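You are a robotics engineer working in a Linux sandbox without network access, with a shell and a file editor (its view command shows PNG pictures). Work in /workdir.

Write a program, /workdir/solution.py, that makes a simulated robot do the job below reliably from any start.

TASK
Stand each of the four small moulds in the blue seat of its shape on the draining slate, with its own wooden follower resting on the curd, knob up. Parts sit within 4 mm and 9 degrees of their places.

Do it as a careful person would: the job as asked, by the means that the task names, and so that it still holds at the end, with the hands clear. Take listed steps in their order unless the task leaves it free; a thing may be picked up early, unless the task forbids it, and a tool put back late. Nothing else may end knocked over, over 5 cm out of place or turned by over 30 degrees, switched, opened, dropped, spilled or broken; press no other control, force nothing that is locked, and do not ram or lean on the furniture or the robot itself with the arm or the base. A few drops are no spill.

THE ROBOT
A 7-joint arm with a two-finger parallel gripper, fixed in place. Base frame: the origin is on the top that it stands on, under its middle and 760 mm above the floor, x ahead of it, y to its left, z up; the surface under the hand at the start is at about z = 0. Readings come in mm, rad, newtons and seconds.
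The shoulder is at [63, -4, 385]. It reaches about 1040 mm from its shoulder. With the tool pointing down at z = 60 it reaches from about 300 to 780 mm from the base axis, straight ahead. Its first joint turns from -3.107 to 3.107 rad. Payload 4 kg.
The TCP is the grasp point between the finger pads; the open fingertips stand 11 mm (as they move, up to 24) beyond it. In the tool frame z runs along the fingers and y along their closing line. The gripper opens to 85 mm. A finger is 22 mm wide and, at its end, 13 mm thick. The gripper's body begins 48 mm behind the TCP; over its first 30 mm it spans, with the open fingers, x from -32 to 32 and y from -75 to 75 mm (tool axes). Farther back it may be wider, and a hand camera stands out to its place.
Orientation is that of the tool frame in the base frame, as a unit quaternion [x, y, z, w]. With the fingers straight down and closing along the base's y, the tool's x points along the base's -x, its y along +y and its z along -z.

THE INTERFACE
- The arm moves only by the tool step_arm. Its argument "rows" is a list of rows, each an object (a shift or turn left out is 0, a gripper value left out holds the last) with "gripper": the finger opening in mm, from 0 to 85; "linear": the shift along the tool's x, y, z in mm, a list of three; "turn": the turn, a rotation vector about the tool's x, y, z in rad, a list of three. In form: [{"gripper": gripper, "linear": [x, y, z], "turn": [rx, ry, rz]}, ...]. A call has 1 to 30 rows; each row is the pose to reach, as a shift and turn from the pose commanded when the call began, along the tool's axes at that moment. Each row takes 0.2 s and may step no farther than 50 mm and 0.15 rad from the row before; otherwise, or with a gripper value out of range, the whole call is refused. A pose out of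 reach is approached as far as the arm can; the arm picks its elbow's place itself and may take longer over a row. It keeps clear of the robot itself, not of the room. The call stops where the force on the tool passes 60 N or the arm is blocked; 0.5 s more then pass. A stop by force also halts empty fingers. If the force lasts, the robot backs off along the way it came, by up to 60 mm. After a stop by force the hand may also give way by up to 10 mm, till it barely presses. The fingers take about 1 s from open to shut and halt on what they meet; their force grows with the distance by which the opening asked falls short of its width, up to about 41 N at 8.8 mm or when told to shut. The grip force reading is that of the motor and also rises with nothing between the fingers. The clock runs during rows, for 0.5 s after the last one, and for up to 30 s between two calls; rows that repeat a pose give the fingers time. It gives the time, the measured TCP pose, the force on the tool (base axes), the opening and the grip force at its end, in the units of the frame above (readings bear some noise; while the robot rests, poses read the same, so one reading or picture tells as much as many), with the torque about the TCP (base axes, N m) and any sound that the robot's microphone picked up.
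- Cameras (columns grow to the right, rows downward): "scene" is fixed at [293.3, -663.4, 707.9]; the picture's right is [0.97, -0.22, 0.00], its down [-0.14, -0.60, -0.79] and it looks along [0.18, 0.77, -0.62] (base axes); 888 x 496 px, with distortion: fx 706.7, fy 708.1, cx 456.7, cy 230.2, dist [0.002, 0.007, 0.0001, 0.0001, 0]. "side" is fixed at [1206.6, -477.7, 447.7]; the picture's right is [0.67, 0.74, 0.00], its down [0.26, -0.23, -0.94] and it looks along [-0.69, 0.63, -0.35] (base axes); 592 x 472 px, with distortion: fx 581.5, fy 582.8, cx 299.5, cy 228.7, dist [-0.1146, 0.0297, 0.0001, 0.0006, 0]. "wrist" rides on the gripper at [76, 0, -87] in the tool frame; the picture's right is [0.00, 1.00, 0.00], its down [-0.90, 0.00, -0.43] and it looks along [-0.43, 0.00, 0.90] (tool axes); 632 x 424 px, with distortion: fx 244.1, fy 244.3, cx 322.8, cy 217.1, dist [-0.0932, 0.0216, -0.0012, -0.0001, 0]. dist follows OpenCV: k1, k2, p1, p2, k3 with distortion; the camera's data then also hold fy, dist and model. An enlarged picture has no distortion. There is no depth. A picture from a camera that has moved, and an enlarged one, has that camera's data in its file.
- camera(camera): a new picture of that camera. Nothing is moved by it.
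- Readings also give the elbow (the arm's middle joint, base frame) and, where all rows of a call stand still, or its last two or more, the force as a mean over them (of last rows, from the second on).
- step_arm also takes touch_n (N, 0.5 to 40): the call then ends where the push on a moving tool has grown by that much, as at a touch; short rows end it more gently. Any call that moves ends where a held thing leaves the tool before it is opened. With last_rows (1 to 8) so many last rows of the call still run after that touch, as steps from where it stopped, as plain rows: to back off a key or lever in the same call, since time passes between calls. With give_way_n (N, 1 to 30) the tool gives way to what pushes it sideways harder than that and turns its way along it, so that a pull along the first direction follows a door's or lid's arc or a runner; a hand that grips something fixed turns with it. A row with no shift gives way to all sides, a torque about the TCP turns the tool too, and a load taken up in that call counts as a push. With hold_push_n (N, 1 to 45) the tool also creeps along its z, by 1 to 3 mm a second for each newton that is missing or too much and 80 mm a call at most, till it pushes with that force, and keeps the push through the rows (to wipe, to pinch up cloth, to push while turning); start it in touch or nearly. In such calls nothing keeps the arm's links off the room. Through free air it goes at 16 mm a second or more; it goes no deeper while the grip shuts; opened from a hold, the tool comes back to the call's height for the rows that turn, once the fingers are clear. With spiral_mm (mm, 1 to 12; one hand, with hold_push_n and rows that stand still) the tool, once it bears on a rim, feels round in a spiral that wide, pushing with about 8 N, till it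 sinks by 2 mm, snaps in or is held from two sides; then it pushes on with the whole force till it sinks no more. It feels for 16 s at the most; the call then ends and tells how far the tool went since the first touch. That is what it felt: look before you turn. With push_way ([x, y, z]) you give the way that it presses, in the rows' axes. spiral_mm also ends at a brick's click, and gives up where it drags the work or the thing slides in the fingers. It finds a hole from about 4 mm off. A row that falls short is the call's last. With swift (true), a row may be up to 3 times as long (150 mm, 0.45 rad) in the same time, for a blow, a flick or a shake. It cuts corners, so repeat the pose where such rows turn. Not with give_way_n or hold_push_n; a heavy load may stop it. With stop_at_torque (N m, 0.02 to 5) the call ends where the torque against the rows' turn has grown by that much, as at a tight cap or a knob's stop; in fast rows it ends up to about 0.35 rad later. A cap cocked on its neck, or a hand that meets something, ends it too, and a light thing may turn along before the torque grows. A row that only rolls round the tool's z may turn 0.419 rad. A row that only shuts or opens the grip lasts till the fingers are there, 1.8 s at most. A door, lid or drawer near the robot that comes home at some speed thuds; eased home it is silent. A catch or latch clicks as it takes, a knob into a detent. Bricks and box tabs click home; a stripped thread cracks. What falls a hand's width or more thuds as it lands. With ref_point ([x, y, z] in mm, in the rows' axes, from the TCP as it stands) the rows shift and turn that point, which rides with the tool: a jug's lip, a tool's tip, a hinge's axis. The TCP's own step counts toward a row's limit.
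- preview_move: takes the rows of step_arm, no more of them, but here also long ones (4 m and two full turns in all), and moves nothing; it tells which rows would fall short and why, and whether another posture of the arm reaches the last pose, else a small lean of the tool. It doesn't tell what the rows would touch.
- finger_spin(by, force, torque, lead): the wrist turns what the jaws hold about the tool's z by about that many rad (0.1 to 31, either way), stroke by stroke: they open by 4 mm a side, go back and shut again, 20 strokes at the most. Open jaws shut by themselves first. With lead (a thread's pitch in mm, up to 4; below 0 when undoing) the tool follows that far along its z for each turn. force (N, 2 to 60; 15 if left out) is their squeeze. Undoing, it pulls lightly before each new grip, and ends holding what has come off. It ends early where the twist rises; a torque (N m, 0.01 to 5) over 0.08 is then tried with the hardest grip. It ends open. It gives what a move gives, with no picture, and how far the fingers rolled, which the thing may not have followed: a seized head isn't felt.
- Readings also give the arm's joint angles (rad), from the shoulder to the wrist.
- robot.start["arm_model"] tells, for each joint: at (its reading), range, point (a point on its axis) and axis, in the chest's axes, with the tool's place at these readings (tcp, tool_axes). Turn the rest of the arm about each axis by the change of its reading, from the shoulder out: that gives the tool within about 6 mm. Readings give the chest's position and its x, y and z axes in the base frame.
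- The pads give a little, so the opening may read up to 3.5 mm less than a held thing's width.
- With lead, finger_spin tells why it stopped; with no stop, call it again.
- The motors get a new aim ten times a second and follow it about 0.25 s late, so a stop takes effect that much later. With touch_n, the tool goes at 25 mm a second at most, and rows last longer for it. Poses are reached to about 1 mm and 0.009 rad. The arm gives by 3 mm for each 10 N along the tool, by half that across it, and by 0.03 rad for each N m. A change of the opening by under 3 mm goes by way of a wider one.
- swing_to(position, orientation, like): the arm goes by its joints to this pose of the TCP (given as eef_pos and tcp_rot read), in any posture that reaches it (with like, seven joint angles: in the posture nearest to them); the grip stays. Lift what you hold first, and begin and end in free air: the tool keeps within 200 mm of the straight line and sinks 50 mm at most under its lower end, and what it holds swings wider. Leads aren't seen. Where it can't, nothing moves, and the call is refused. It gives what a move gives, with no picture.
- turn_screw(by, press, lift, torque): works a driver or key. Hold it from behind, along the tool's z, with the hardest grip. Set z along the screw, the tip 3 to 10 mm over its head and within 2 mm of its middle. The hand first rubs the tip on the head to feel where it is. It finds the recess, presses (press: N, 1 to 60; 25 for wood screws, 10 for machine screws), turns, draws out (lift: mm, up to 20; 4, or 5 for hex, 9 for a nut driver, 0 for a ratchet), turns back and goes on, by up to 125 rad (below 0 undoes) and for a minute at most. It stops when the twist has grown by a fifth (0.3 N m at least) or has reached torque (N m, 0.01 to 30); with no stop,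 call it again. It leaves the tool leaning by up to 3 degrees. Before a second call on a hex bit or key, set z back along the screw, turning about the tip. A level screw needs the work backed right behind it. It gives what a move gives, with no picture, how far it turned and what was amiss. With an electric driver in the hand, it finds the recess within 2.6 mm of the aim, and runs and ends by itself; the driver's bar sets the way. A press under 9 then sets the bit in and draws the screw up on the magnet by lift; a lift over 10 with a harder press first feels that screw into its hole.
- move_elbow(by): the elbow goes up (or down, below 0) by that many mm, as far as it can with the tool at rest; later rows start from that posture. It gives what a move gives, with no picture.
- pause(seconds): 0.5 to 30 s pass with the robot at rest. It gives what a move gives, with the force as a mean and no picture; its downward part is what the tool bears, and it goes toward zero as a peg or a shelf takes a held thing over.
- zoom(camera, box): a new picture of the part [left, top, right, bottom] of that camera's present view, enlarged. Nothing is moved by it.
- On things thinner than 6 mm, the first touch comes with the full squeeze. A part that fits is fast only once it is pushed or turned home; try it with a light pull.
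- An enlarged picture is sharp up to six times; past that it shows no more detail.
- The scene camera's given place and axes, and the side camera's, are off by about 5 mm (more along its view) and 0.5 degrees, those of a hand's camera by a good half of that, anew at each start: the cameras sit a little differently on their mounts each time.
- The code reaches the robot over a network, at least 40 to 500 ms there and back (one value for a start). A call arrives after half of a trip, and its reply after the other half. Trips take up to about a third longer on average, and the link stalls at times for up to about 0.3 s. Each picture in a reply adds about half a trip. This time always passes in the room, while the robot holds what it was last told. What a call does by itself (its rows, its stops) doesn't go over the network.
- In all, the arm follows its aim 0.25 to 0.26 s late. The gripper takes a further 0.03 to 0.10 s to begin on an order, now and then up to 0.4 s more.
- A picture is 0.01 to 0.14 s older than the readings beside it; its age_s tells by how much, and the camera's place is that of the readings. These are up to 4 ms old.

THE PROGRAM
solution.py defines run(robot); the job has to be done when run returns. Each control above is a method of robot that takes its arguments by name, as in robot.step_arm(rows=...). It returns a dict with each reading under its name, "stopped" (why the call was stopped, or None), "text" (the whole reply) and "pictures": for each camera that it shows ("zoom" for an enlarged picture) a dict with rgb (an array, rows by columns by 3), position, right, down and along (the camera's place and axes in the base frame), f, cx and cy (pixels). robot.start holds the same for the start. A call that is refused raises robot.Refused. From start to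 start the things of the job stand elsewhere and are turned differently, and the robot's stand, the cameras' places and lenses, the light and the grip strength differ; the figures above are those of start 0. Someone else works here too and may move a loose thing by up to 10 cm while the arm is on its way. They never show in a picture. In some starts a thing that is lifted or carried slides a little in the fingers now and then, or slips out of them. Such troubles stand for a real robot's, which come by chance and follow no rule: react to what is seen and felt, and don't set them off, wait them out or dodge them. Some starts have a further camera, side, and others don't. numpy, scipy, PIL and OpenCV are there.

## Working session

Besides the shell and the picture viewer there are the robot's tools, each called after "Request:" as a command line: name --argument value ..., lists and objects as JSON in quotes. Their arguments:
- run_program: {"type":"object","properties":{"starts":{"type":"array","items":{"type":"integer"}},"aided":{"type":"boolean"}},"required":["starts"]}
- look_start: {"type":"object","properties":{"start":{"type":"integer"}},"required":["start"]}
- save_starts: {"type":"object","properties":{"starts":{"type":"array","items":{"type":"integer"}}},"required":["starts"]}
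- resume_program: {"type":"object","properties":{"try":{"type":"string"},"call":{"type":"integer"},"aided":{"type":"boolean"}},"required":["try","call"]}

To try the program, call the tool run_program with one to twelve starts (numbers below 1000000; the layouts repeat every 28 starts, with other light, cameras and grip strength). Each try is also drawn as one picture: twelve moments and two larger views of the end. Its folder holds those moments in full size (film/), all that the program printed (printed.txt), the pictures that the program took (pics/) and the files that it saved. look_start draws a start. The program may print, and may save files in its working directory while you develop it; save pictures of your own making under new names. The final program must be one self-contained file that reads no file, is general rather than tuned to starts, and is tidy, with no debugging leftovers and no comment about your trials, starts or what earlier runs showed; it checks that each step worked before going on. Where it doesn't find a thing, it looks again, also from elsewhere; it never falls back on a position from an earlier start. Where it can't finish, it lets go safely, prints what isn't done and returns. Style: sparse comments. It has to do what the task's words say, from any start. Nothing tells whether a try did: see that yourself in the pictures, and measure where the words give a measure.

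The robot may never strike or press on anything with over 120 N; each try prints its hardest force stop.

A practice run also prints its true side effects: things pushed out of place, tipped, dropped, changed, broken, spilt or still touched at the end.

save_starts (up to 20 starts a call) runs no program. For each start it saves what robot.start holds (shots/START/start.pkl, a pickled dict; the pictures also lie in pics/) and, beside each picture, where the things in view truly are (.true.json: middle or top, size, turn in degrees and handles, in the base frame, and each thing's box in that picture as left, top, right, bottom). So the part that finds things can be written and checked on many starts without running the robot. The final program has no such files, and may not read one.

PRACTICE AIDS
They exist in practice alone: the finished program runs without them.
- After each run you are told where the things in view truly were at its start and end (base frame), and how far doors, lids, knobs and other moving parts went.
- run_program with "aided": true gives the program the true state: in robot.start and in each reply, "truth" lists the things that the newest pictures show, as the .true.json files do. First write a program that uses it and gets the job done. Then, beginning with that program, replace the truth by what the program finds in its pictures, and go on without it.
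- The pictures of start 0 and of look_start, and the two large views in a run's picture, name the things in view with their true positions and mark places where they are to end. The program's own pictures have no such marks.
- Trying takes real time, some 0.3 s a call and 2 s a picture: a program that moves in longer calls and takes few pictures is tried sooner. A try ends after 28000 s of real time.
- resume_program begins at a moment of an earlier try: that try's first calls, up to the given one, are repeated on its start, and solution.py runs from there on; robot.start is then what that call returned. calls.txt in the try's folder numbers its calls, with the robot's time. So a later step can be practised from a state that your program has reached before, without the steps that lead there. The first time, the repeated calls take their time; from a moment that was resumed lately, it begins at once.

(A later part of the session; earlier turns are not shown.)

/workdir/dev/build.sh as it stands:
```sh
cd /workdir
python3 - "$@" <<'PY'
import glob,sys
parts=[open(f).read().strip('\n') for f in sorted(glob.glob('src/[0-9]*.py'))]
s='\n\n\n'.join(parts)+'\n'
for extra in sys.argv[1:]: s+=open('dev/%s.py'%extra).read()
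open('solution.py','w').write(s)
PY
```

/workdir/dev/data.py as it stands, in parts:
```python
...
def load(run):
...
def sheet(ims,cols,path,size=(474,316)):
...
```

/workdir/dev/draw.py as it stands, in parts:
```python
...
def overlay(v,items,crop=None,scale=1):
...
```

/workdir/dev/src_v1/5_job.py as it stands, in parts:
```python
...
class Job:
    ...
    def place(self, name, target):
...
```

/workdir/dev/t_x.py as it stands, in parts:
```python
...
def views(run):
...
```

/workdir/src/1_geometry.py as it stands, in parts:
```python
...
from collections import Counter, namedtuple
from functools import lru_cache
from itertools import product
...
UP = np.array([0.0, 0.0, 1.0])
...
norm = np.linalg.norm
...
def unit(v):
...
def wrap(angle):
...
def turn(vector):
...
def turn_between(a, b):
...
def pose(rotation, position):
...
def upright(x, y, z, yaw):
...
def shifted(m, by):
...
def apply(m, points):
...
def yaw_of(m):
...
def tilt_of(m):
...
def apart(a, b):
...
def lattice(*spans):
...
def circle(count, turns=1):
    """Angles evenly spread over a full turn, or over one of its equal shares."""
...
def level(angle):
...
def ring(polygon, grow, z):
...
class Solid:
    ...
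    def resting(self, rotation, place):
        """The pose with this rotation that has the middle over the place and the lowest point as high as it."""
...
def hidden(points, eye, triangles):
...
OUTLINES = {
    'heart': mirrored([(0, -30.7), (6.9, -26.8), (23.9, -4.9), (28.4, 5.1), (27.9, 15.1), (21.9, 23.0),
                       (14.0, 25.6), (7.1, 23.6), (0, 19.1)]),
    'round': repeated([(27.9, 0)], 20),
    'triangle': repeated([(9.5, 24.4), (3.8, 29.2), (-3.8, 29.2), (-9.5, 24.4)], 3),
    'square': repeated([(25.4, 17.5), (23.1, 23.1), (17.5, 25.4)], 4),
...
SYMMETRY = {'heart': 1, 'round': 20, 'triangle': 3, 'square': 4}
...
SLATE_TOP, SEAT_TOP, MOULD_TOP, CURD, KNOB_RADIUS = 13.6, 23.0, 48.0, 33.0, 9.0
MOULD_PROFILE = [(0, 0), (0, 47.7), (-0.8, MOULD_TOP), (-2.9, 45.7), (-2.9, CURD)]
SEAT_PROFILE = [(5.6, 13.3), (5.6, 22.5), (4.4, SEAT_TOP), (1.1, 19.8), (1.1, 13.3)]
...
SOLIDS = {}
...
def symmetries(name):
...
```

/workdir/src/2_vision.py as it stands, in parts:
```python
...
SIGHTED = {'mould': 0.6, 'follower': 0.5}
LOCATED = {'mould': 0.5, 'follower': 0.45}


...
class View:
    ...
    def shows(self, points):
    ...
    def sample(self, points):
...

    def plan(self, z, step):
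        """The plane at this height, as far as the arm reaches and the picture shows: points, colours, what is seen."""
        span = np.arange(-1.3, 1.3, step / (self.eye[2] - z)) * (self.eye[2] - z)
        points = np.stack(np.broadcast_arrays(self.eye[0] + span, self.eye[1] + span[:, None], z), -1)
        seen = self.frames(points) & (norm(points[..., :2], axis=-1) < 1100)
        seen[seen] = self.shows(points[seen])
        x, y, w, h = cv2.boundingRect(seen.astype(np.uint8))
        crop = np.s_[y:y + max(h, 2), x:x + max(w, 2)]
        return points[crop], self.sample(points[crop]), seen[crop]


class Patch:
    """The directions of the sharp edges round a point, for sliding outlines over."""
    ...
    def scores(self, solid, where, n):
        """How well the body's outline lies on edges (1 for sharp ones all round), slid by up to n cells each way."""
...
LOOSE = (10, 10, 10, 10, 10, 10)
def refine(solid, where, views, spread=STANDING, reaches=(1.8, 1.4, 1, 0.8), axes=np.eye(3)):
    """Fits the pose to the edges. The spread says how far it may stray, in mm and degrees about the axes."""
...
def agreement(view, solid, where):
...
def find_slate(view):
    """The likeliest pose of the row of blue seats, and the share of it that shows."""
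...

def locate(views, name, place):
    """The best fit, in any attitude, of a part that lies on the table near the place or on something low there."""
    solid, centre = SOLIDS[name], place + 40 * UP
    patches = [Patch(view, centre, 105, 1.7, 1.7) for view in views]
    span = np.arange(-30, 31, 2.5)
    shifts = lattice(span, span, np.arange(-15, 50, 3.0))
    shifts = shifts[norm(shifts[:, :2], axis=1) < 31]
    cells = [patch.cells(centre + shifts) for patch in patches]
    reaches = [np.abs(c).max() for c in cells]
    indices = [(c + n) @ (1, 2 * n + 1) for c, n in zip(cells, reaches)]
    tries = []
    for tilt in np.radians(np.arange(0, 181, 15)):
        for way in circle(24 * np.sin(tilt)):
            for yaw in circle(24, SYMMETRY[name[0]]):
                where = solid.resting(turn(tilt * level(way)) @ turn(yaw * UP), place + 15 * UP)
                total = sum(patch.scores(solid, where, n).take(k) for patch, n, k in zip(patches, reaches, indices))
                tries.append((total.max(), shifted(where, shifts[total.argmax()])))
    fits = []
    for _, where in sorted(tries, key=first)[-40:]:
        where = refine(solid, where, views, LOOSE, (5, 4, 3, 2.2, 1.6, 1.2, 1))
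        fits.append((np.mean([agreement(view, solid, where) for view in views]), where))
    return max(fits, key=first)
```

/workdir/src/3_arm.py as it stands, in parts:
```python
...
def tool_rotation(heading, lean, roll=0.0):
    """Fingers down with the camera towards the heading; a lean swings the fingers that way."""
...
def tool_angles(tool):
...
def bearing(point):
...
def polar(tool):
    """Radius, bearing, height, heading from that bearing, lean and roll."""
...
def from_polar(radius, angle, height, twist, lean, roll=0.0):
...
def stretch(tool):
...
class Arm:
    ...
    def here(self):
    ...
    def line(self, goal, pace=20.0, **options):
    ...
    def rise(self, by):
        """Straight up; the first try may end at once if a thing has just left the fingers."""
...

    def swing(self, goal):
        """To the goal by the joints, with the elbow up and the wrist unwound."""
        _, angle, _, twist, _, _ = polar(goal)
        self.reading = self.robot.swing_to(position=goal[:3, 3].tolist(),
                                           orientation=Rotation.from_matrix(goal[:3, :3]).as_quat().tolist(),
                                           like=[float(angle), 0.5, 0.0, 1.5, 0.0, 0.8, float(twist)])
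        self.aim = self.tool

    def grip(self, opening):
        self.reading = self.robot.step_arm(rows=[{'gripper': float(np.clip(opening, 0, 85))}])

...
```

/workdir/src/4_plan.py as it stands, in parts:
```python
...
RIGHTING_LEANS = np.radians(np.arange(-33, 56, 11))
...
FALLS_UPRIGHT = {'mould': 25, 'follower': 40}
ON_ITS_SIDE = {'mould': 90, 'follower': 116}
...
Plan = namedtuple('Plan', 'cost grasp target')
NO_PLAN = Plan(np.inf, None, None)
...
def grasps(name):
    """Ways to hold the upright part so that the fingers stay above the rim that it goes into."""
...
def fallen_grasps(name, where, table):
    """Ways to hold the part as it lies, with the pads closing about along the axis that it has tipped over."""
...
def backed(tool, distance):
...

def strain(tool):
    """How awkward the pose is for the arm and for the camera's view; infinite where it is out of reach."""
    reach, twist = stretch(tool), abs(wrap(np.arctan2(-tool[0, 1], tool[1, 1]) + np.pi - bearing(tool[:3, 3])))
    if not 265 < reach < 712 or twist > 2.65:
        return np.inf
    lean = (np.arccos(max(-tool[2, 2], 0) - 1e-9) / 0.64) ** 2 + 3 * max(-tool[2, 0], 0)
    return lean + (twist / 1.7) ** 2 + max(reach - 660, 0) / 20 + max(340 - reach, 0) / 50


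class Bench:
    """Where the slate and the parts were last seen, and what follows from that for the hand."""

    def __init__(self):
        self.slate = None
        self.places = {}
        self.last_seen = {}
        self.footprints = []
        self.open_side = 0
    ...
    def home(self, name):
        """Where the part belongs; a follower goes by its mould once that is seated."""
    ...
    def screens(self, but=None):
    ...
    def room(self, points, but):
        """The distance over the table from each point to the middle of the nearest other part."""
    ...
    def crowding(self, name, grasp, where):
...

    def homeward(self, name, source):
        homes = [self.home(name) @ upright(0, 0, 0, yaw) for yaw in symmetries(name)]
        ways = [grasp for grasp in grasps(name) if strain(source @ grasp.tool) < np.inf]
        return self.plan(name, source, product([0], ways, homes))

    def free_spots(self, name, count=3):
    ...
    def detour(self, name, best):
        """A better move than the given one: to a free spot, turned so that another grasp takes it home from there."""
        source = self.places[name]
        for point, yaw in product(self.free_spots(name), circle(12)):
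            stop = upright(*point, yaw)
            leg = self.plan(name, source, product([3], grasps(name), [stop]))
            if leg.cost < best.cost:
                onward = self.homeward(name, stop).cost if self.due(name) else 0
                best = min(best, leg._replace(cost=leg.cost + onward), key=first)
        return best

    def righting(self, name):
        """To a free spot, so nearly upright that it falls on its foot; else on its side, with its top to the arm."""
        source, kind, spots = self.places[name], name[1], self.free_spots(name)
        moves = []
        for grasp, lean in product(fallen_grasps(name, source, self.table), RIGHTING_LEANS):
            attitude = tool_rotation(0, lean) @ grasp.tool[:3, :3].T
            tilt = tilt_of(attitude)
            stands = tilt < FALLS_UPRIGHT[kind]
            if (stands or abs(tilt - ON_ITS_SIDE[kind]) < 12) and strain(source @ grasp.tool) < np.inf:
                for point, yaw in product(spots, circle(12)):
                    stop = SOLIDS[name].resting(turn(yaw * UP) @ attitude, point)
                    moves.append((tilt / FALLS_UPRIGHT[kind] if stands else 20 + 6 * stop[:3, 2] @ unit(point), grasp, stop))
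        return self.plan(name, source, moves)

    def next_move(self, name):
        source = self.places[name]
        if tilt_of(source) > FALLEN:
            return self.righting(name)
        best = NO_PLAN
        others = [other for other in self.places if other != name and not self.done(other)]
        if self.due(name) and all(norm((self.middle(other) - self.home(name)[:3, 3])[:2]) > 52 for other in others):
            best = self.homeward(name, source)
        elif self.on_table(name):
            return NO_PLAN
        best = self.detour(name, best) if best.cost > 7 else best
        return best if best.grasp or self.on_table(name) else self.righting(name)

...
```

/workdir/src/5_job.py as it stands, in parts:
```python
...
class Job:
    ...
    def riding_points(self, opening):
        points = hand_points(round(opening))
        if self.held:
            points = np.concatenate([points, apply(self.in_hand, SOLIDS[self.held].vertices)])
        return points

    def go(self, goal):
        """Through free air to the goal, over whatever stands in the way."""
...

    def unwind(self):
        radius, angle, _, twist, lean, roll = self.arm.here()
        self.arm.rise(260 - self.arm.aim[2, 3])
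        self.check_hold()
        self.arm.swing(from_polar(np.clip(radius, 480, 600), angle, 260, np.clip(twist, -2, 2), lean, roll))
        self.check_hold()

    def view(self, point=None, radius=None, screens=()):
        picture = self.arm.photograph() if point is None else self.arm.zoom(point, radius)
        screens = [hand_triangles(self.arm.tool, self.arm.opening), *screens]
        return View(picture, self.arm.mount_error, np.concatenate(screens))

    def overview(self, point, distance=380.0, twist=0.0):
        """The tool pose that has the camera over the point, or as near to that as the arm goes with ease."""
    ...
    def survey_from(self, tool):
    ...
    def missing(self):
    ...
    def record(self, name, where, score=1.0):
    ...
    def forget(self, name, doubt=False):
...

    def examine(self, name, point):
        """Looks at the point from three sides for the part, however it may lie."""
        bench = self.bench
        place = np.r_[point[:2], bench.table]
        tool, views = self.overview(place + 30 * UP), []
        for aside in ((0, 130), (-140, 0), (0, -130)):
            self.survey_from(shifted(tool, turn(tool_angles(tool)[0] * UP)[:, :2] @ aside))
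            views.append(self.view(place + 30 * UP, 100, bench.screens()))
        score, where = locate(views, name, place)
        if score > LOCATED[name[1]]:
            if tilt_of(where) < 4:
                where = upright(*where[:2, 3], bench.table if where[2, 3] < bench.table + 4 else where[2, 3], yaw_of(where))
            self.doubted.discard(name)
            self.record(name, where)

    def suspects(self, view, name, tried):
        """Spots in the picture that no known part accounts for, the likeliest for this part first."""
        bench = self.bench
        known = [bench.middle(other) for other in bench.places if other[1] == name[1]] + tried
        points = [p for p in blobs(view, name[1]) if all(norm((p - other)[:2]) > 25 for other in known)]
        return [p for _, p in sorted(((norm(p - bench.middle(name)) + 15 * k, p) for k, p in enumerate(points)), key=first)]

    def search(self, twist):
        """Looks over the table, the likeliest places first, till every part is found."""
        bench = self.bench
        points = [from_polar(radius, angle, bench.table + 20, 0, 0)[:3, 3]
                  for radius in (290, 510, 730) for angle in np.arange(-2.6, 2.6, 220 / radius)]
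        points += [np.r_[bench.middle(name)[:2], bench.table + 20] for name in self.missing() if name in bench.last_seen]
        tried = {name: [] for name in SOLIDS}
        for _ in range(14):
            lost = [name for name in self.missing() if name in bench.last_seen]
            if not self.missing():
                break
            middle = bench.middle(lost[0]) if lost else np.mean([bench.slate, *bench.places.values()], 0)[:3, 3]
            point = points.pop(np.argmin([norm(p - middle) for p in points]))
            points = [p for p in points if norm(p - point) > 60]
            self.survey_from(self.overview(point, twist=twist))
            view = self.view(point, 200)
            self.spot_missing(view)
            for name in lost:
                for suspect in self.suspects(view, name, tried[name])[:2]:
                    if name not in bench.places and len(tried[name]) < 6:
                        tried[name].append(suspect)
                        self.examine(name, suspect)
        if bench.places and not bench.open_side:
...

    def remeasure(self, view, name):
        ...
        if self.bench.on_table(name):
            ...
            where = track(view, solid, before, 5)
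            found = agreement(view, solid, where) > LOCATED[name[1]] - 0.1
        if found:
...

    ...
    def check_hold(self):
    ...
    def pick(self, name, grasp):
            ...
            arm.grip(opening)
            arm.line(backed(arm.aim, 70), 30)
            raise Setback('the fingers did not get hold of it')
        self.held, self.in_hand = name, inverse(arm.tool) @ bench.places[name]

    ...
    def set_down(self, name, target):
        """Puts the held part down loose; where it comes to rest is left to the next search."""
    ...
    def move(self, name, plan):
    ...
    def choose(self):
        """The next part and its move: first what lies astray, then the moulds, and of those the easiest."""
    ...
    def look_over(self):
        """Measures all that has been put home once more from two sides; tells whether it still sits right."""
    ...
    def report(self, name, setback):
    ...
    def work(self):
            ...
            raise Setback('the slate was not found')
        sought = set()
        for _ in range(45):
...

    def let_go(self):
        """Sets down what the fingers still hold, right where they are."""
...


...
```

```bash
cd /workdir/dev; cat > t_loc.py <<'EOF'
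from t_x import *
def cases(run):
    L=views(run); out=[]
    names=[ast.literal_eval(re.search(r"locate > \((\('\w+', '\w+'\))",l)[1]) for l in open('/workdir/runs/%s/trace.txt'%run) if 'locate >' in l]
    ex=[l for l in L if l['tag']=='examine']
    for k,name in enumerate(names):
        tri=ex[3*k:3*k+3]; l=tri[-1]
        for x in tri: x['v'].screens=np.concatenate([x['v'].screens]+[apply(w,SOLIDS[n].triangles) for n,w in x['places'].items()])
        t=l['T'].get(' '.join(name)); place=l['args'][0]-30*UP
        out.append(dict(run=run,t=l['t'],name=name,views=[x['v'] for x in tri],place=place,truth=t,l=l,there=norm(np.array(t['centre'][:2])-place[:2])<45))
    return out
import ast
if __name__=='__main__':
    C=sum((cases('012_start%d'%n) for n in (0,2,5,12)),[])
    ims=[]
    for c in C:
        print(c['run'],c['t'],c['name'],c['there'],c['truth']['tilt'],(np.array(c['truth']['centre'])-c['place']).round())
    pick=[c for c in C if c['there']]
    for c in [pick[i] for i in (0,1,5,6,7,13,15,16)]:
        for v in c['views']: ims.append(overlay(v,[],(np.array(c['truth']['centre'],float),55)))
    sheet(ims,6,'a.jpg',(300,300))
EOF
python3 t_loc.py
```

```text
012_start0 126.2 ('triangle', 'mould') True 43 [ 2. 14. 28.]
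012_start0 190.0 ('triangle', 'mould') True 90 [ 7. 11. 17.]
012_start0 278.6 ('square', 'mould') True 0 [-16.  -4.  46.]
012_start2 162.6 ('round', 'mould') True 0 [-8. 11. 38.]
012_start2 226.5 ('round', 'mould') True 90 [ 3.  3. 28.]
012_start2 317.5 ('triangle', 'mould') True 90 [ 2. -7. 18.]
012_start2 457.8 ('heart', 'mould') True 0 [-13.   6.  24.]
012_start2 539.9 ('heart', 'mould') True 90 [ -0. -13.  20.]
012_start2 614.5 ('heart', 'mould') True 0 [-7. 13. 24.]
012_start2 678.9 ('heart', 'mould') True 0 [-15.   7.  24.]
012_start2 759.7 ('heart', 'mould') True 90 [ -1. -13.  20.]
012_start2 855.7 ('triangle', 'mould') True 180 [ 0.  3. 24.]
012_start2 935.6 ('triangle', 'mould') True 90 [ 6.  1. 25.]
012_start2 1115.1 ('square', 'follower') False 115 [ 245.  262. -745.]
012_start2 1152.0 ('square', 'follower') False 115 [ 176.  253. -745.]
012_start2 1303.5 ('round', 'follower') True 0 [-11.   8.  20.]
012_start2 1354.7 ('triangle', 'follower') True 0 [-13.   6.  82.]
012_start2 1428.5 ('triangle', 'follower') True 0 [-8.  2. 20.]
012_start2 1558.7 ('heart', 'follower') False 109 [120.  32.  12.]
012_start2 1599.4 ('heart', 'follower') True 109 [-3.  8. 12.]
012_start2 1654.3 ('square', 'follower') False 115 [ 243.  263. -745.]
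012_start2 1692.0 ('square', 'follower') False 115 [ 174.  251. -745.]
012_start5 84.6 ('triangle', 'mould') True 90 [ 9. -1. 25.]
012_start5 176.0 ('triangle', 'mould') True 180 [-2. -2. 24.]
012_start5 252.2 ('triangle', 'mould') True 90 [ 7.  3. 25.]
012_start5 312.1 ('square', 'mould') False 0 [90. 98. 72.]
012_start5 365.0 ('heart', 'mould') True 0 [-1. -1. 24.]
012_start5 408.9 ('heart', 'mould') True 0 [-4.  1. 24.]
012_start5 463.6 ('heart', 'mould') True 0 [-2.  1. 24.]
012_start5 507.4 ('heart', 'mould') True 0 [-3.  3. 24.]
012_start5 551.0 ('heart', 'mould') True 0 [-3.  1. 24.]
012_start5 595.2 ('heart', 'mould') True 0 [-1.  3. 24.]
012_start5 678.7 ('heart', 'mould') False 0 [74. 13. 24.]
012_start5 761.0 ('heart', 'mould') False 0 [50. 25. 24.]
012_start5 799.4 ('heart', 'mould') True 0 [-13.   7.  24.]
012_start5 861.1 ('round', 'mould') True 29 [19.  6. 34.]
012_start5 909.9 ('round', 'mould') True 90 [ 7. -2. 28.]
012_start12 130.5 ('square', 'mould') True 0 [-17.  -3.  47.]
```

View /workdir/dev/a.jpg

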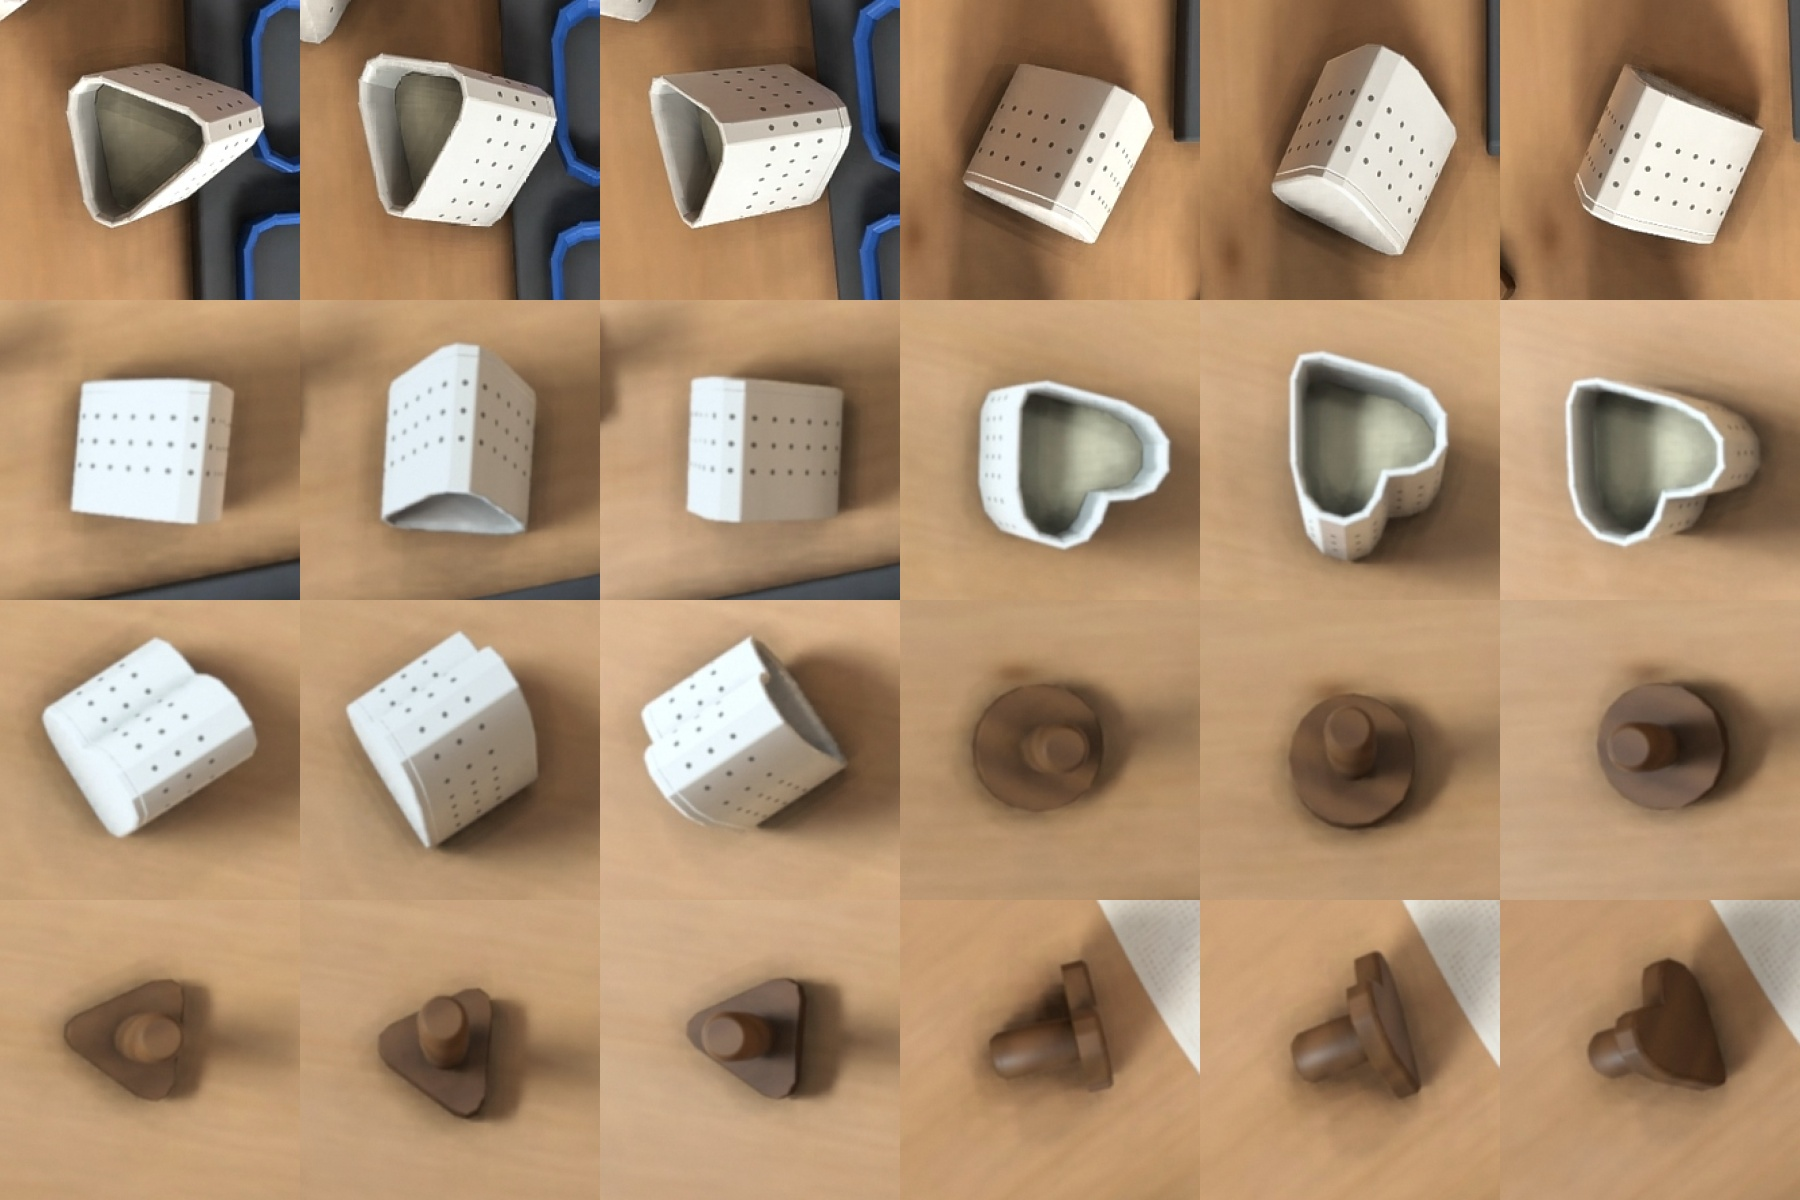

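```bash
cd /workdir; python3 - <<'EOF'
p='/workdir/src/2_vision.py'; s=open(p).read()
a=s.index("def locate(")
s=s[:a]+'''def foot_down(views, shape, where):
    """A mould's outline is alike from both ends, but its drain holes lie nearer to its foot."""
    corners = ring(OUTLINES[shape], 0, 0)
    sides = np.roll(corners, -1, 0) - corners
    wall = np.concatenate([a + np.arange(0, 1, 0.4 / norm(side))[:, None] * side for a, side in zip(corners, sides)])
    outward = np.cross(np.gradient(wall, axis=0), UP) @ where[:3, :3].T
    heights = np.arange(0, MOULD_TOP + 0.1, 0.4)
    grid = apply(where, wall + heights[:, None, None] * UP)
    speckle = np.zeros(len(heights))
    for view in views:
        facing = np.clip((unit(outward) * unit(view.eye - grid[0])).sum(1) - 0.15, 0, 1)
        light = view.sample(grid).mean(2)
        dots = cv2.morphologyEx(light, cv2.MORPH_CLOSE, np.ones((1, 13)))
        dots = np.minimum(dots, cv2.morphologyEx(light, cv2.MORPH_CLOSE, np.ones((13, 1)))) - light
        speckle += np.minimum(dots, 0.3) ** 2 @ facing
    return speckle


def locate(views, name, place, floor):
    """The best fit, in any attitude, of a part near the place whose lowest point is about as high as the floor."""
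    solid, base = SOLIDS[name], np.r_[place[:2], floor]
    centre = base + 22 * UP
    patches = [Patch(view, centre, 90, 1.7, 1.7) for view in views]
    span = np.arange(-30, 31, 2.5)
    shifts = lattice(span, span, np.arange(-15, 19, 3.0))
    shifts = shifts[norm(shifts[:, :2], axis=1) < 31]
    cells = [patch.cells(centre + shifts) for patch in patches]
    reaches = [np.abs(c).max() for c in cells]
    indices = [(c + n) @ (1, 2 * n + 1) for c, n in zip(cells, reaches)]
    tries = []
    for tilt in np.radians(np.arange(90 if name[1] == 'mould' else 0, 181, 15)):
        for way, yaw in product(circle(24 * np.sin(tilt)), circle(24, SYMMETRY[name[0]])):
            where = solid.resting(turn(tilt * level(way)) @ turn(yaw * UP), base)
            total = sum(patch.scores(solid, where, n).take(k) for patch, n, k in zip(patches, reaches, indices))
            tries.append((total.max(), shifted(where, shifts[total.argmax()])))
    fits = []
    for _, where in sorted(tries, key=first)[-40:]:
        where = refine(solid, where, views, LOOSE, (5, 4, 3, 2.2, 1.6, 1.2, 1))
        fits.append((np.mean([agreement(view, solid, where) for view in views]), where))
    return sorted(fits, key=first, reverse=True)
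'''
open(p,'w').write(s)
EOF
sh dev/build.sh; cd dev; cat > t_loc2.py <<'EOF'
from t_loc import *
C=sum((cases('012_start%d'%n) for n in (0,2,5,12)),[])
R={}
for i,c in list(enumerate(C))[int(sys.argv[1])::2]:
    if i in (27,28,29,30,31): continue
    t0=time.time()
    for v in c['views']: v.screens=v.screens[:60]
    F=locate(c['views'],c['name'],c['place'],c['place'][2]+15)
    if i in (16,14,21): F=sorted(F+locate(c['views'],c['name'],c['place'],c['place'][2]+49),key=first,reverse=True)
    R[i]=F; s,w=F[0]
    print(i,c['name'],c['there'],c['truth']['tilt'],'%.2f'%s,round(tilt_of(w)),(apply(w,SOLIDS[c['name']].middle)-c['truth']['centre']).round(),'%.0fs'%(time.time()-t0),flush=True)
pickle.dump(R,open('loc%s.pkl'%sys.argv[1],'wb'))
EOF
export OMP_NUM_THREADS=1 OPENBLAS_NUM_THREADS=1; python3 t_loc2.py 0 > l0.txt & python3 t_loc2.py 1 > l1.txt; wait; sort -n l0.txt l1.txt
```

```text
0 ('triangle', 'mould') True 43 0.86 137 [ 1. -0.  2.] 18s
1 ('triangle', 'mould') True 90 0.81 90 [-2. -4.  8.] 17s
2 ('square', 'mould') True 0 0.87 180 [ 1. -1.  1.] 15s
3 ('round', 'mould') True 0 0.84 178 [0. 1. 1.] 9s
4 ('round', 'mould') True 90 0.84 90 [ 0.  0. -0.] 9s
5 ('triangle', 'mould') True 90 0.83 89 [ 0.  1. -0.] 18s
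6 ('heart', 'mould') True 0 0.87 179 [ 1.  1. -0.] 36s
7 ('heart', 'mould') True 90 0.77 90 [0. 0. 0.] 37s
8 ('heart', 'mould') True 0 0.84 179 [0. 1. 0.] 36s
9 ('heart', 'mould') True 0 0.87 180 [0. 1. 0.] 38s
10 ('heart', 'mould') True 90 0.77 90 [1. 1. 0.] 30s
11 ('triangle', 'mould') True 180 0.88 179 [-6. -3. -1.] 16s
12 ('triangle', 'mould') True 90 0.86 91 [0. 0. 0.] 11s
13 ('square', 'follower') False 115 0.42 166 [-272. -244.  760.] 14s
14 ('square', 'follower') False 115 0.66 172 [-172. -265.  791.] 30s
15 ('round', 'follower') True 0 0.68 0 [1. 1. 0.] 6s
16 ('triangle', 'follower') True 0 0.58 0 [0. 1. 1.] 35s
17 ('triangle', 'follower') True 0 0.75 1 [-3.  9. -0.] 18s
18 ('heart', 'follower') False 109 0.23 90 [-127.  -14.   44.] 44s
19 ('heart', 'follower') True 109 0.64 109 [0. 1. 0.] 42s
20 ('square', 'follower') False 115 0.43 166 [-272. -244.  760.] 16s
21 ('square', 'follower') False 115 0.64 172 [-172. -270.  791.] 29s
22 ('triangle', 'mould') True 90 0.81 90 [-1. -1.  0.] 15s
23 ('triangle', 'mould') True 180 0.87 180 [ 3.  5. -1.] 14s
24 ('triangle', 'mould') True 90 0.85 91 [-5. -3. -7.] 15s
25 ('square', 'mould') False 0 0.61 94 [-93. -98. -46.] 14s
26 ('heart', 'mould') True 0 0.58 89 [-16.  15.  45.] 34s
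32 ('heart', 'mould') False 0 0.66 91 [-71. -14.   5.] 31s
33 ('heart', 'mould') False 0 0.49 88 [-62. -22.   7.] 32s
34 ('heart', 'mould') True 0 0.81 180 [-1. -1.  0.] 27s
35 ('round', 'mould') True 29 0.87 151 [-1. -1. -0.] 8s
36 ('round', 'mould') True 90 0.80 90 [-1. -1. -0.] 8s
37 ('square', 'mould') True 0 0.84 179 [-0.  0. -1.] 13s
```

```bash
cd /workdir/dev; cat > t_loc3.py <<'EOF'
from t_loc import *
C=sum((cases('012_start%d'%n) for n in (0,2,5,12)),[])
R={**pickle.load(open('loc0.pkl','rb')),**pickle.load(open('loc1.pkl','rb'))}
def surface(view,solid,w):
    a,b,c=apply(w,solid.triangles).transpose(1,0,2)
    n=np.cross(b-a,c-a); p=(a+b+c)/3; wt=(n*unit(view.eye-p)).sum(1)
    keep=(wt>0)&view.shows(p)&~hidden(p,view.eye,apply(w,solid.triangles))
    return view.sample(p[keep][None])[0],wt[keep]
ims=[]
for i in sorted(R):
    c=C[i]; s,w=R[i][0]; n=c['name']; out=''
    if n[1]=='mould':
        sp=foot_down(c['views'],n[0],w); z=np.arange(len(sp))*0.4
        lo,hi=sp[(z>8)&(z<16)].sum(),sp[(z>32)&(z<40)].sum()
        out='lo %.1f hi %.1f '%(lo,hi)+' '.join('%d'%round(9*x/sp[8:-8].max()) for x in sp[:120].reshape(-1,4).mean(1))
    col,wt=map(np.concatenate,zip(*[surface(v,SOLIDS[n],w) for v in c['views']]))
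    g=np.median(np.concatenate([v.sample(apply(upright(*w[:2,3],0,0),ring(OUTLINES['round'],45,0))[None])[0] for v in c['views']]),0)
    pale=col[:,2]-col[:,0]; light=col.mean(1)
    q=lambda x:np.interp([.25,.5,.75],np.cumsum(wt[np.argsort(x)])/wt.sum(),np.sort(x)).round(2).tolist()
    print(i,n[0][0]+n[1][0],int(c['there']),c['truth']['tilt'],'%.2f'%s,round(tilt_of(w)),'pale',q(pale),'light',q(light),out)
EOF
python3 t_loc3.py
```

```text
0 tm 1 43 0.86 137 pale [-0.23, -0.1, -0.02] light [4.77, 4.97, 5.57] lo 0.1 hi 16.6 0 0 0 0 0 0 0 0 0 0 5 5 0 0 0 0 8 2 0 0 0 3 7 0 0 0 0 0 0 2
1 tm 1 90 0.81 90 pale [-0.36, -0.07, -0.06] light [4.91, 5.5, 5.55] lo 27.8 hi 0.2 1 0 1 0 0 0 0 3 7 0 0 0 0 6 4 0 0 0 1 8 1 0 0 0 0 0 0 0 0 0
2 sm 1 0 0.87 180 pale [-0.25, -0.22, -0.16] light [4.47, 4.87, 5.16] lo 0.0 hi 3.9 0 0 0 0 0 0 0 0 0 0 3 8 2 0 0 0 6 6 0 0 0 1 7 4 0 0 0 0 0 3
3 rm 1 0 0.84 178 pale [-0.17, -0.12, -0.08] light [4.7, 4.87, 5.11] lo 0.0 hi 0.0 0 0 0 0 0 0 0 0 0 0 1 7 6 1 0 0 1 3 2 0 0 0 0 0 0 0 0 1 2 5
4 rm 1 90 0.84 90 pale [-0.01, 0.05, 0.06] light [5.39, 5.49, 5.55] lo 19.0 hi 0.1 0 0 0 0 0 0 0 3 5 0 0 0 0 6 2 0 0 0 1 7 0 0 0 0 0 0 0 0 0 0
5 tm 1 90 0.83 89 pale [-0.22, 0.04, 0.06] light [5.08, 5.49, 5.55] lo 0.2 hi 17.3 0 0 0 0 0 0 0 0 0 0 5 4 0 0 0 1 7 1 0 0 0 3 6 0 0 0 0 0 0 0
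6 hm 1 0 0.87 179 pale [-0.17, -0.13, -0.09] light [4.54, 4.81, 5.16] lo 0.0 hi 0.1 0 0 0 0 0 0 0 0 0 0 2 8 4 0 0 0 3 6 2 0 0 0 2 3 1 0 0 0 0 2
7 hm 1 90 0.77 90 pale [-0.17, 0.05, 0.06] light [5.06, 5.48, 5.54] lo 17.8 hi 0.1 0 0 0 0 0 0 0 4 5 0 0 0 0 7 2 0 0 0 1 7 0 0 0 0 0 0 0 0 0 0
8 hm 1 0 0.84 179 pale [-0.16, -0.13, -0.08] light [4.47, 4.83, 5.11] lo 0.0 hi 0.1 0 0 0 0 0 0 0 0 0 0 5 8 3 0 0 0 4 6 1 0 0 0 2 2 1 0 0 0 0 4
9 hm 1 0 0.87 180 pale [-0.16, -0.13, -0.09] light [4.47, 4.76, 5.12] lo 0.0 hi 0.2 0 0 0 0 0 0 0 0 0 0 2 8 4 0 0 0 3 7 2 0 0 0 2 4 1 0 0 0 0 2
10 hm 1 90 0.77 90 pale [-0.17, 0.05, 0.06] light [5.03, 5.45, 5.5] lo 17.8 hi 0.1 0 0 0 0 0 0 0 4 5 0 0 0 0 7 2 0 0 0 2 7 0 0 0 0 0 0 0 0 0 0
11 tm 1 180 0.88 179 pale [0.02, 0.02, 0.03] light [5.48, 5.49, 5.49] lo 0.3 hi 0.0 0 0 0 0 0 0 0 5 8 2 0 0 1 6 4 1 0 0 2 4 2 0 0 0 0 0 0 0 0 1
12 tm 1 90 0.86 91 pale [-0.16, 0.03, 0.06] light [5.07, 5.43, 5.48] lo 17.0 hi 0.1 0 0 0 0 0 0 0 3 5 0 0 0 0 7 2 0 0 0 1 7 0 0 0 0 0 0 0 0 0 0
13 sf 0 115 0.42 166 pale [-0.31, -0.29, -0.26] light [5.33, 5.37, 5.38] 
14 sf 0 115 0.66 172 pale [-0.15, -0.13, -0.1] light [4.62, 4.86, 5.18] 
15 rf 1 0 0.68 0 pale [-0.53, -0.49, -0.44] light [4.47, 4.54, 4.62] 
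16 tf 1 0 0.58 0 pale [-0.52, -0.49, -0.4] light [4.34, 4.49, 4.69] 
17 tf 1 0 0.75 1 pale [-0.5, -0.48, -0.41] light [4.47, 4.54, 4.69] 
18 hf 0 109 0.23 90 pale [-0.44, -0.0, 0.09] light [4.15, 4.47, 4.83] 
19 hf 1 109 0.64 109 pale [-0.62, -0.57, -0.45] light [4.24, 4.49, 4.61] 
20 sf 0 115 0.43 166 pale [-0.3, -0.28, -0.25] light [5.35, 5.38, 5.4] 
21 sf 0 115 0.64 172 pale [-0.16, -0.12, -0.1] light [4.62, 4.88, 5.14] 
22 tm 1 90 0.81 90 pale [-0.33, -0.03, 0.0] light [5.15, 5.58, 5.61] lo 0.1 hi 22.2 0 0 0 0 0 0 0 0 0 0 6 3 0 0 0 1 8 0 0 0 0 4 5 0 0 0 0 0 0 0
23 tm 1 180 0.87 180 pale [-0.05, -0.05, -0.04] light [5.52, 5.53, 5.54] lo 2.0 hi 0.6 0 0 0 0 0 0 1 3 7 5 0 0 2 3 8 3 0 1 1 3 5 1 0 0 0 0 0 0 0 1
24 tm 1 90 0.85 91 pale [-0.27, -0.03, -0.0] light [5.2, 5.39, 5.53] lo 24.2 hi 0.0 0 0 0 0 0 0 0 5 4 0 0 0 1 7 1 0 0 0 3 7 0 0 0 0 0 0 0 0 0 0
25 sm 0 0 0.61 94 pale [0.04, 0.07, 0.07] light [4.42, 4.59, 4.7] lo 0.3 hi 0.8 7 5 2 1 1 1 1 1 1 1 1 1 1 0 1 1 1 2 2 6 4 2 1 2 2 2 5 4 3 14
26 hm 1 0 0.58 89 pale [-0.25, -0.23, -0.18] light [4.94, 5.2, 5.28] lo 2.3 hi 2.9 5 4 4 2 6 4 1 0 2 6 2 0 0 7 3 0 0 4 5 1 0 2 7 3 3 4 5 4 5 7
32 hm 0 0 0.66 91 pale [-0.1, -0.04, -0.03] light [5.41, 5.51, 5.53] lo 23.9 hi 0.2 1 0 0 0 0 0 0 5 6 0 0 0 1 7 3 0 0 0 3 8 1 0 0 0 0 0 0 0 0 1
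33 hm 0 0 0.49 88 pale [-0.26, -0.22, -0.17] light [4.93, 5.1, 5.33] lo 1.7 hi 0.8 7 5 2 1 1 6 2 1 2 1 0 0 1 1 0 0 0 1 1 0 0 0 1 2 1 3 1 1 2 8
34 hm 1 0 0.81 180 pale [-0.26, -0.23, -0.19] light [4.8, 4.96, 5.09] lo 0.0 hi 1.3 0 0 0 0 0 0 0 0 0 0 6 8 3 1 0 1 7 5 2 0 0 2 4 3 1 0 0 0 0 1
35 rm 1 29 0.87 151 pale [-0.27, -0.16, 0.01] light [4.91, 5.08, 5.39] lo 0.1 hi 13.4 0 0 0 0 0 0 0 0 0 0 4 5 0 0 0 0 7 2 0 0 0 2 7 0 0 0 0 0 0 1
36 rm 1 90 0.80 90 pale [-0.31, -0.05, 0.0] light [5.19, 5.51, 5.58] lo 24.9 hi 0.1 0 0 0 0 0 0 0 3 6 0 0 0 0 6 3 0 0 0 1 7 0 0 0 0 0 0 0 0 0 0
37 sm 1 0 0.84 179 pale [-0.33, -0.29, -0.22] light [4.72, 5.02, 5.2] lo 0.0 hi 3.8 0 0 0 0 0 0 0 0 0 0 4 7 3 0 0 0 6 7 1 0 0 1 8 5 0 0 0 0 0 2
```

```bash
cd /workdir; python3 - <<'EOF'
p='/workdir/src/1_geometry.py'; s=open(p).read()
s=s.replace("MOULD_PROFILE =","HOLE_ROWS = np.array([12.8, 22.2, 31.0])\nMOULD_PROFILE =")
open(p,'w').write(s)

p='/workdir/src/2_vision.py'; s=open(p).read()
s=s.replace("LOCATED = {'mould': 0.5, 'follower': 0.45}\n","LOCATED = {'mould': 0.72, 'follower': 0.52}\n")
a=s.index("def foot_down(")
s=s[:a]+'''def right_way_round(views, shape, where):
    """A mould's outline is the same from both ends, but its drain holes lie nearer to its foot."""
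    corners = ring(OUTLINES[shape], 0, 0)
    sides = np.roll(corners, -1, 0) - corners
    wall = np.concatenate([a + np.arange(0, 1, 0.4 / norm(side))[:, None] * side for a, side in zip(corners, sides)])
    outward = unit(np.cross(np.gradient(wall, axis=0), UP)) @ where[:3, :3].T
    heights = np.arange(0, MOULD_TOP + 0.1, 0.4)
    grid = apply(where, wall + heights[:, None, None] * UP)
    speckle = np.zeros(len(heights))
    for view in views:
        facing = np.clip((outward * unit(view.eye - grid[0])).sum(1) - 0.15, 0, 1)
        light = view.sample(grid).mean(2)
        filled = np.minimum(*(cv2.morphologyEx(light, cv2.MORPH_CLOSE, np.ones(size)) for size in ((1, 13), (13, 1))))
        speckle += np.minimum(filled - light, 0.3) ** 2 @ facing
    rows = np.abs(heights[:, None] - HOLE_ROWS).min(1) < 1.7
    flip = pose(np.diag([-1.0, 1, -1]), MOULD_TOP * UP)
    return where if speckle @ rows >= speckle[::-1] @ rows else where @ flip


def brownness(view, solid, where):
    a, b, c = apply(where, solid.triangles).transpose(1, 0, 2)
    middles = (a + b + c) / 3
    areas = np.maximum((np.cross(b - a, c - a) * unit(view.eye - middles)).sum(1), 0)
    colours = view.sample(middles[None])[0]
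    return np.average(colours[:, 0] - colours[:, 2], weights=areas)


def locate(views, name, base):
    """The best fit, in any attitude, of a part whose lowest point is near the base: its score and pose."""
    solid, centre = SOLIDS[name], base + 22 * UP
    patches = [Patch(view, centre, 90, 1.7, 1.7) for view in views]
    span = np.arange(-30, 31, 2.5)
    shifts = lattice(span, span, np.arange(-15, 19, 3.0))
    shifts = shifts[norm(shifts[:, :2], axis=1) < 31]
    cells = [patch.cells(centre + shifts) for patch in patches]
    reaches = [np.abs(c).max() for c in cells]
    indices = [(c + n) @ (1, 2 * n + 1) for c, n in zip(cells, reaches)]
    tries = []
    # Moulds are tried foot up only: that outline fits them whichever end shows.
    for tilt in np.radians(np.arange(90 if name[1] == 'mould' else 0, 181, 15)):
        for way, yaw in product(circle(24 * np.sin(tilt)), circle(24, SYMMETRY[name[0]])):
            where = solid.resting(turn(tilt * level(way)) @ turn(yaw * UP), base)
            total = sum(patch.scores(solid, where, n).take(k) for patch, n, k in zip(patches, reaches, indices))
            tries.append((total.max(), shifted(where, shifts[total.argmax()])))
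    fits = [(0.0, np.eye(4))]
    for _, where in sorted(tries, key=first)[-50:]:
        where = refine(solid, where, views, LOOSE, (5, 4, 3, 2.2, 1.6, 1.2, 1))
        if name[1] == 'mould' or np.mean([brownness(view, solid, where) for view in views]) > 0.25:
            fits.append((np.mean([agreement(view, solid, where) for view in views]), where))
    score, where = max(fits, key=first)
    return score, right_way_round(views, name[0], where) if name[1] == 'mould' else where
'''
open(p,'w').write(s)

p='/workdir/src/4_plan.py'; s=open(p).read()
a=s.index("def strain("); b=s.index("class Bench")
s=s[:a]+'''def strain(tool):
    """How awkward the pose is for the arm and the camera; infinite if it or the way out of it is beyond reach."""
    reaches = [stretch(stop) for stop in (tool, backed(tool, 100), shifted(tool, 70 * UP))]
    twist = abs(wrap(np.arctan2(-tool[0, 1], tool[1, 1]) + np.pi - bearing(tool[:3, 3])))
    if min(reaches) < 240 or max(reaches) > 712 or twist > 2.65:
        return np.inf
    lean = ((180 - tilt_of(tool)) / 37) ** 2 + 3 * max(-tool[2, 0], 0)
    return lean + (twist / 1.7) ** 2 + max(max(reaches) - 660, 0) / 20 + max(330 - min(reaches), 0) / 50


'''+s[b:]
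a=s.index("    def plan("); b=s.index("    def homeward(")
s=s[:a]+'''    def plan(self, name, source, ways, targets):
        """The easiest move from the source by one of these grasps; targets gives a grasp's (own cost, pose) pairs."""
        options = []
        for k, grasp in enumerate(ways):
            tool = source @ grasp.tool
            failures = sum(apart(tool, other) < 20 and norm(turn_between(tool, other)) < 0.3 for other in self.shunned)
            cost = 4 * failures + grasp.doubt + strain(tool)
            if cost < np.inf:
                options += [(cost + own + strain(target @ grasp.tool), k, target) for own, target in targets(grasp)]
        at_source = lru_cache(None)(lambda k: self.crowding(name, ways[k], source))
        best = NO_PLAN
        for cost, k, target in sorted(options, key=first):
            if cost >= best.cost:
                break
            if cost + at_source(k) < best.cost:
                cost += at_source(k) + self.crowding(name, ways[k], target)
                best = min(best, Plan(cost, ways[k], target), key=first)
        return best

'''+s[b:]
s=s.replace('''        homes = [self.home(name) @ upright(0, 0, 0, yaw) for yaw in symmetries(name)]
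        ways = [grasp for grasp in grasps(name) if strain(source @ grasp.tool) < np.inf]
        return self.plan(name, source, product([0], ways, homes))
''','''        homes = [(0, self.home(name) @ upright(0, 0, 0, yaw)) for yaw in symmetries(name)]
        return self.plan(name, source, grasps(name), lambda _: homes)
''')
s=s.replace("leg = self.plan(name, source, product([3], grasps(name), [stop]))","leg = self.plan(name, source, grasps(name), lambda _: [(3, stop)])")
a=s.index("        moves = []\n"); b=s.index("    def next_move(")
s=s[:a]+'''
        def stops(grasp):
            for lean in RIGHTING_LEANS:
                attitude = tool_rotation(0, lean) @ grasp.tool[:3, :3].T
                left = tilt_of(attitude) / FALLS_UPRIGHT[kind]
                if left < 1 or abs(tilt_of(attitude) - ON_ITS_SIDE[kind]) < 12:
                    for point, yaw in product(spots, circle(12)):
                        stop = SOLIDS[name].resting(turn(yaw * UP) @ attitude, point)
                        yield left if left < 1 else 20 + 4 * stop[:3, 2] @ unit(point), stop

        return self.plan(name, source, fallen_grasps(name, source, self.table), stops)

'''+s[b:]
open(p,'w').write(s)

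p='/workdir/src/5_job.py'; s=open(p).read()
a=s.index("    def unwind("); b=s.index("    def view(")
s=s[:a]+'''    def unwind(self):
        radius, angle, _, twist, lean, roll = self.arm.here()
        self.arm.rise(260 - self.arm.aim[2, 3])
        self.check_hold()
        if not self.held:
            lean, roll = 0.2, 0.0
        self.arm.swing(from_polar(np.clip(radius, 480, 600), angle, 260, np.clip(twist, -2, 2), lean, roll))
        self.check_hold()

'''+s[b:]
a=s.index("    def examine("); b=s.index("    def suspects(")
s=s[:a]+'''    def examine(self, name, point, leniency):
        """Looks at the point from three sides for the part, however it may lie."""
        bench = self.bench
        place = np.r_[point[:2], bench.table]
        tool, views = self.overview(place + 30 * UP), []
        for aside in ((0, 130), (-140, 0), (0, -130)):
            self.survey_from(shifted(tool, turn(tool_angles(tool)[0] * UP)[:, :2] @ aside))
            views.append(self.view(place + 30 * UP, 100))
        floors = (15, 50) if bench.room(place, name) < 70 else (15,)
        score, where = max((locate(views, name, place + floor * UP) for floor in floors), key=first)
        if score > LOCATED[name[1]] - leniency:
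            if tilt_of(where) < 4:
                height = bench.table if where[2, 3] < bench.table + 4 else where[2, 3]
                where = upright(*where[:2, 3], height, yaw_of(where))
            self.doubted.discard(name)
            self.record(name, where)

'''+s[b:]
s=s.replace("def search(self, twist):","def search(self, twist, leniency):").replace("self.examine(name, suspect)","self.examine(name, suspect, leniency)")
s=s.replace("found = agreement(view, solid, where) > LOCATED[name[1]] - 0.1","found = agreement(view, solid, where) > SIGHTED[name[1]] - 0.1")
s=s.replace('''            arm.line(backed(arm.aim, 70), 30)
            raise''','''            arm.line(backed(arm.aim, 70), 30)
            self.forget(name, doubt=True)
            raise''')
s=s.replace('''            if self.held:
                self.set_down(name, bench.places[name])
            raise
''','''            if self.held:
                self.set_down(name, bench.places[name])
                self.find_slate() if name[1] == 'mould' else self.forget((name[0], 'mould'), doubt=True)
            raise
''')
a=s.index("        sought = set()"); b=s.index("    def let_go(")
s=s[:a]+'''        sought, rounds = set(), 2
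        for _ in range(45):
            if set(self.missing()) - sought:
                self.search(twist=0.0, leniency=0.0)
                self.search(twist=1.0, leniency=0.09)
            sought = set(self.missing())
            name, plan = self.choose()
            if name:
                try:
                    self.move(name, plan)
                except Setback as setback:
                    self.report(name, setback)
                    self.let_go()
            elif self.look_over():
                sought, rounds = set(), rounds - 1
                if not self.missing() or not rounds:
                    return

'''+s[b:]
open(p,'w').write(s)

p='/workdir/src/3_arm.py'; s=open(p).read()
a=s.index("    def swing("); b=s.index("    def grip(")
s=s[:a]+'''    def swing(self, goal):
        """To the goal by the joints, with the elbow up and the wrist unwound; stays put if there is no such way."""
        _, angle, _, twist, _, _ = polar(goal)
        with suppress(self.robot.Refused):
            self.reading = self.robot.swing_to(position=goal[:3, 3].tolist(),
                                               orientation=Rotation.from_matrix(goal[:3, :3]).as_quat().tolist(),
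                                               like=[float(angle), 0.5, 0.0, 1.5, 0.0, 0.8, float(twist)])
            self.aim = self.tool

'''+s[b:]
open(p,'w').write(s)
p='/workdir/src/1_geometry.py'; s=open(p).read()
s=s.replace("from functools","from contextlib import suppress\nfrom functools")
open(p,'w').write(s)
EOF
sh dev/build.sh spy; python3 -c "import solution"
```

```text
(no output)
```

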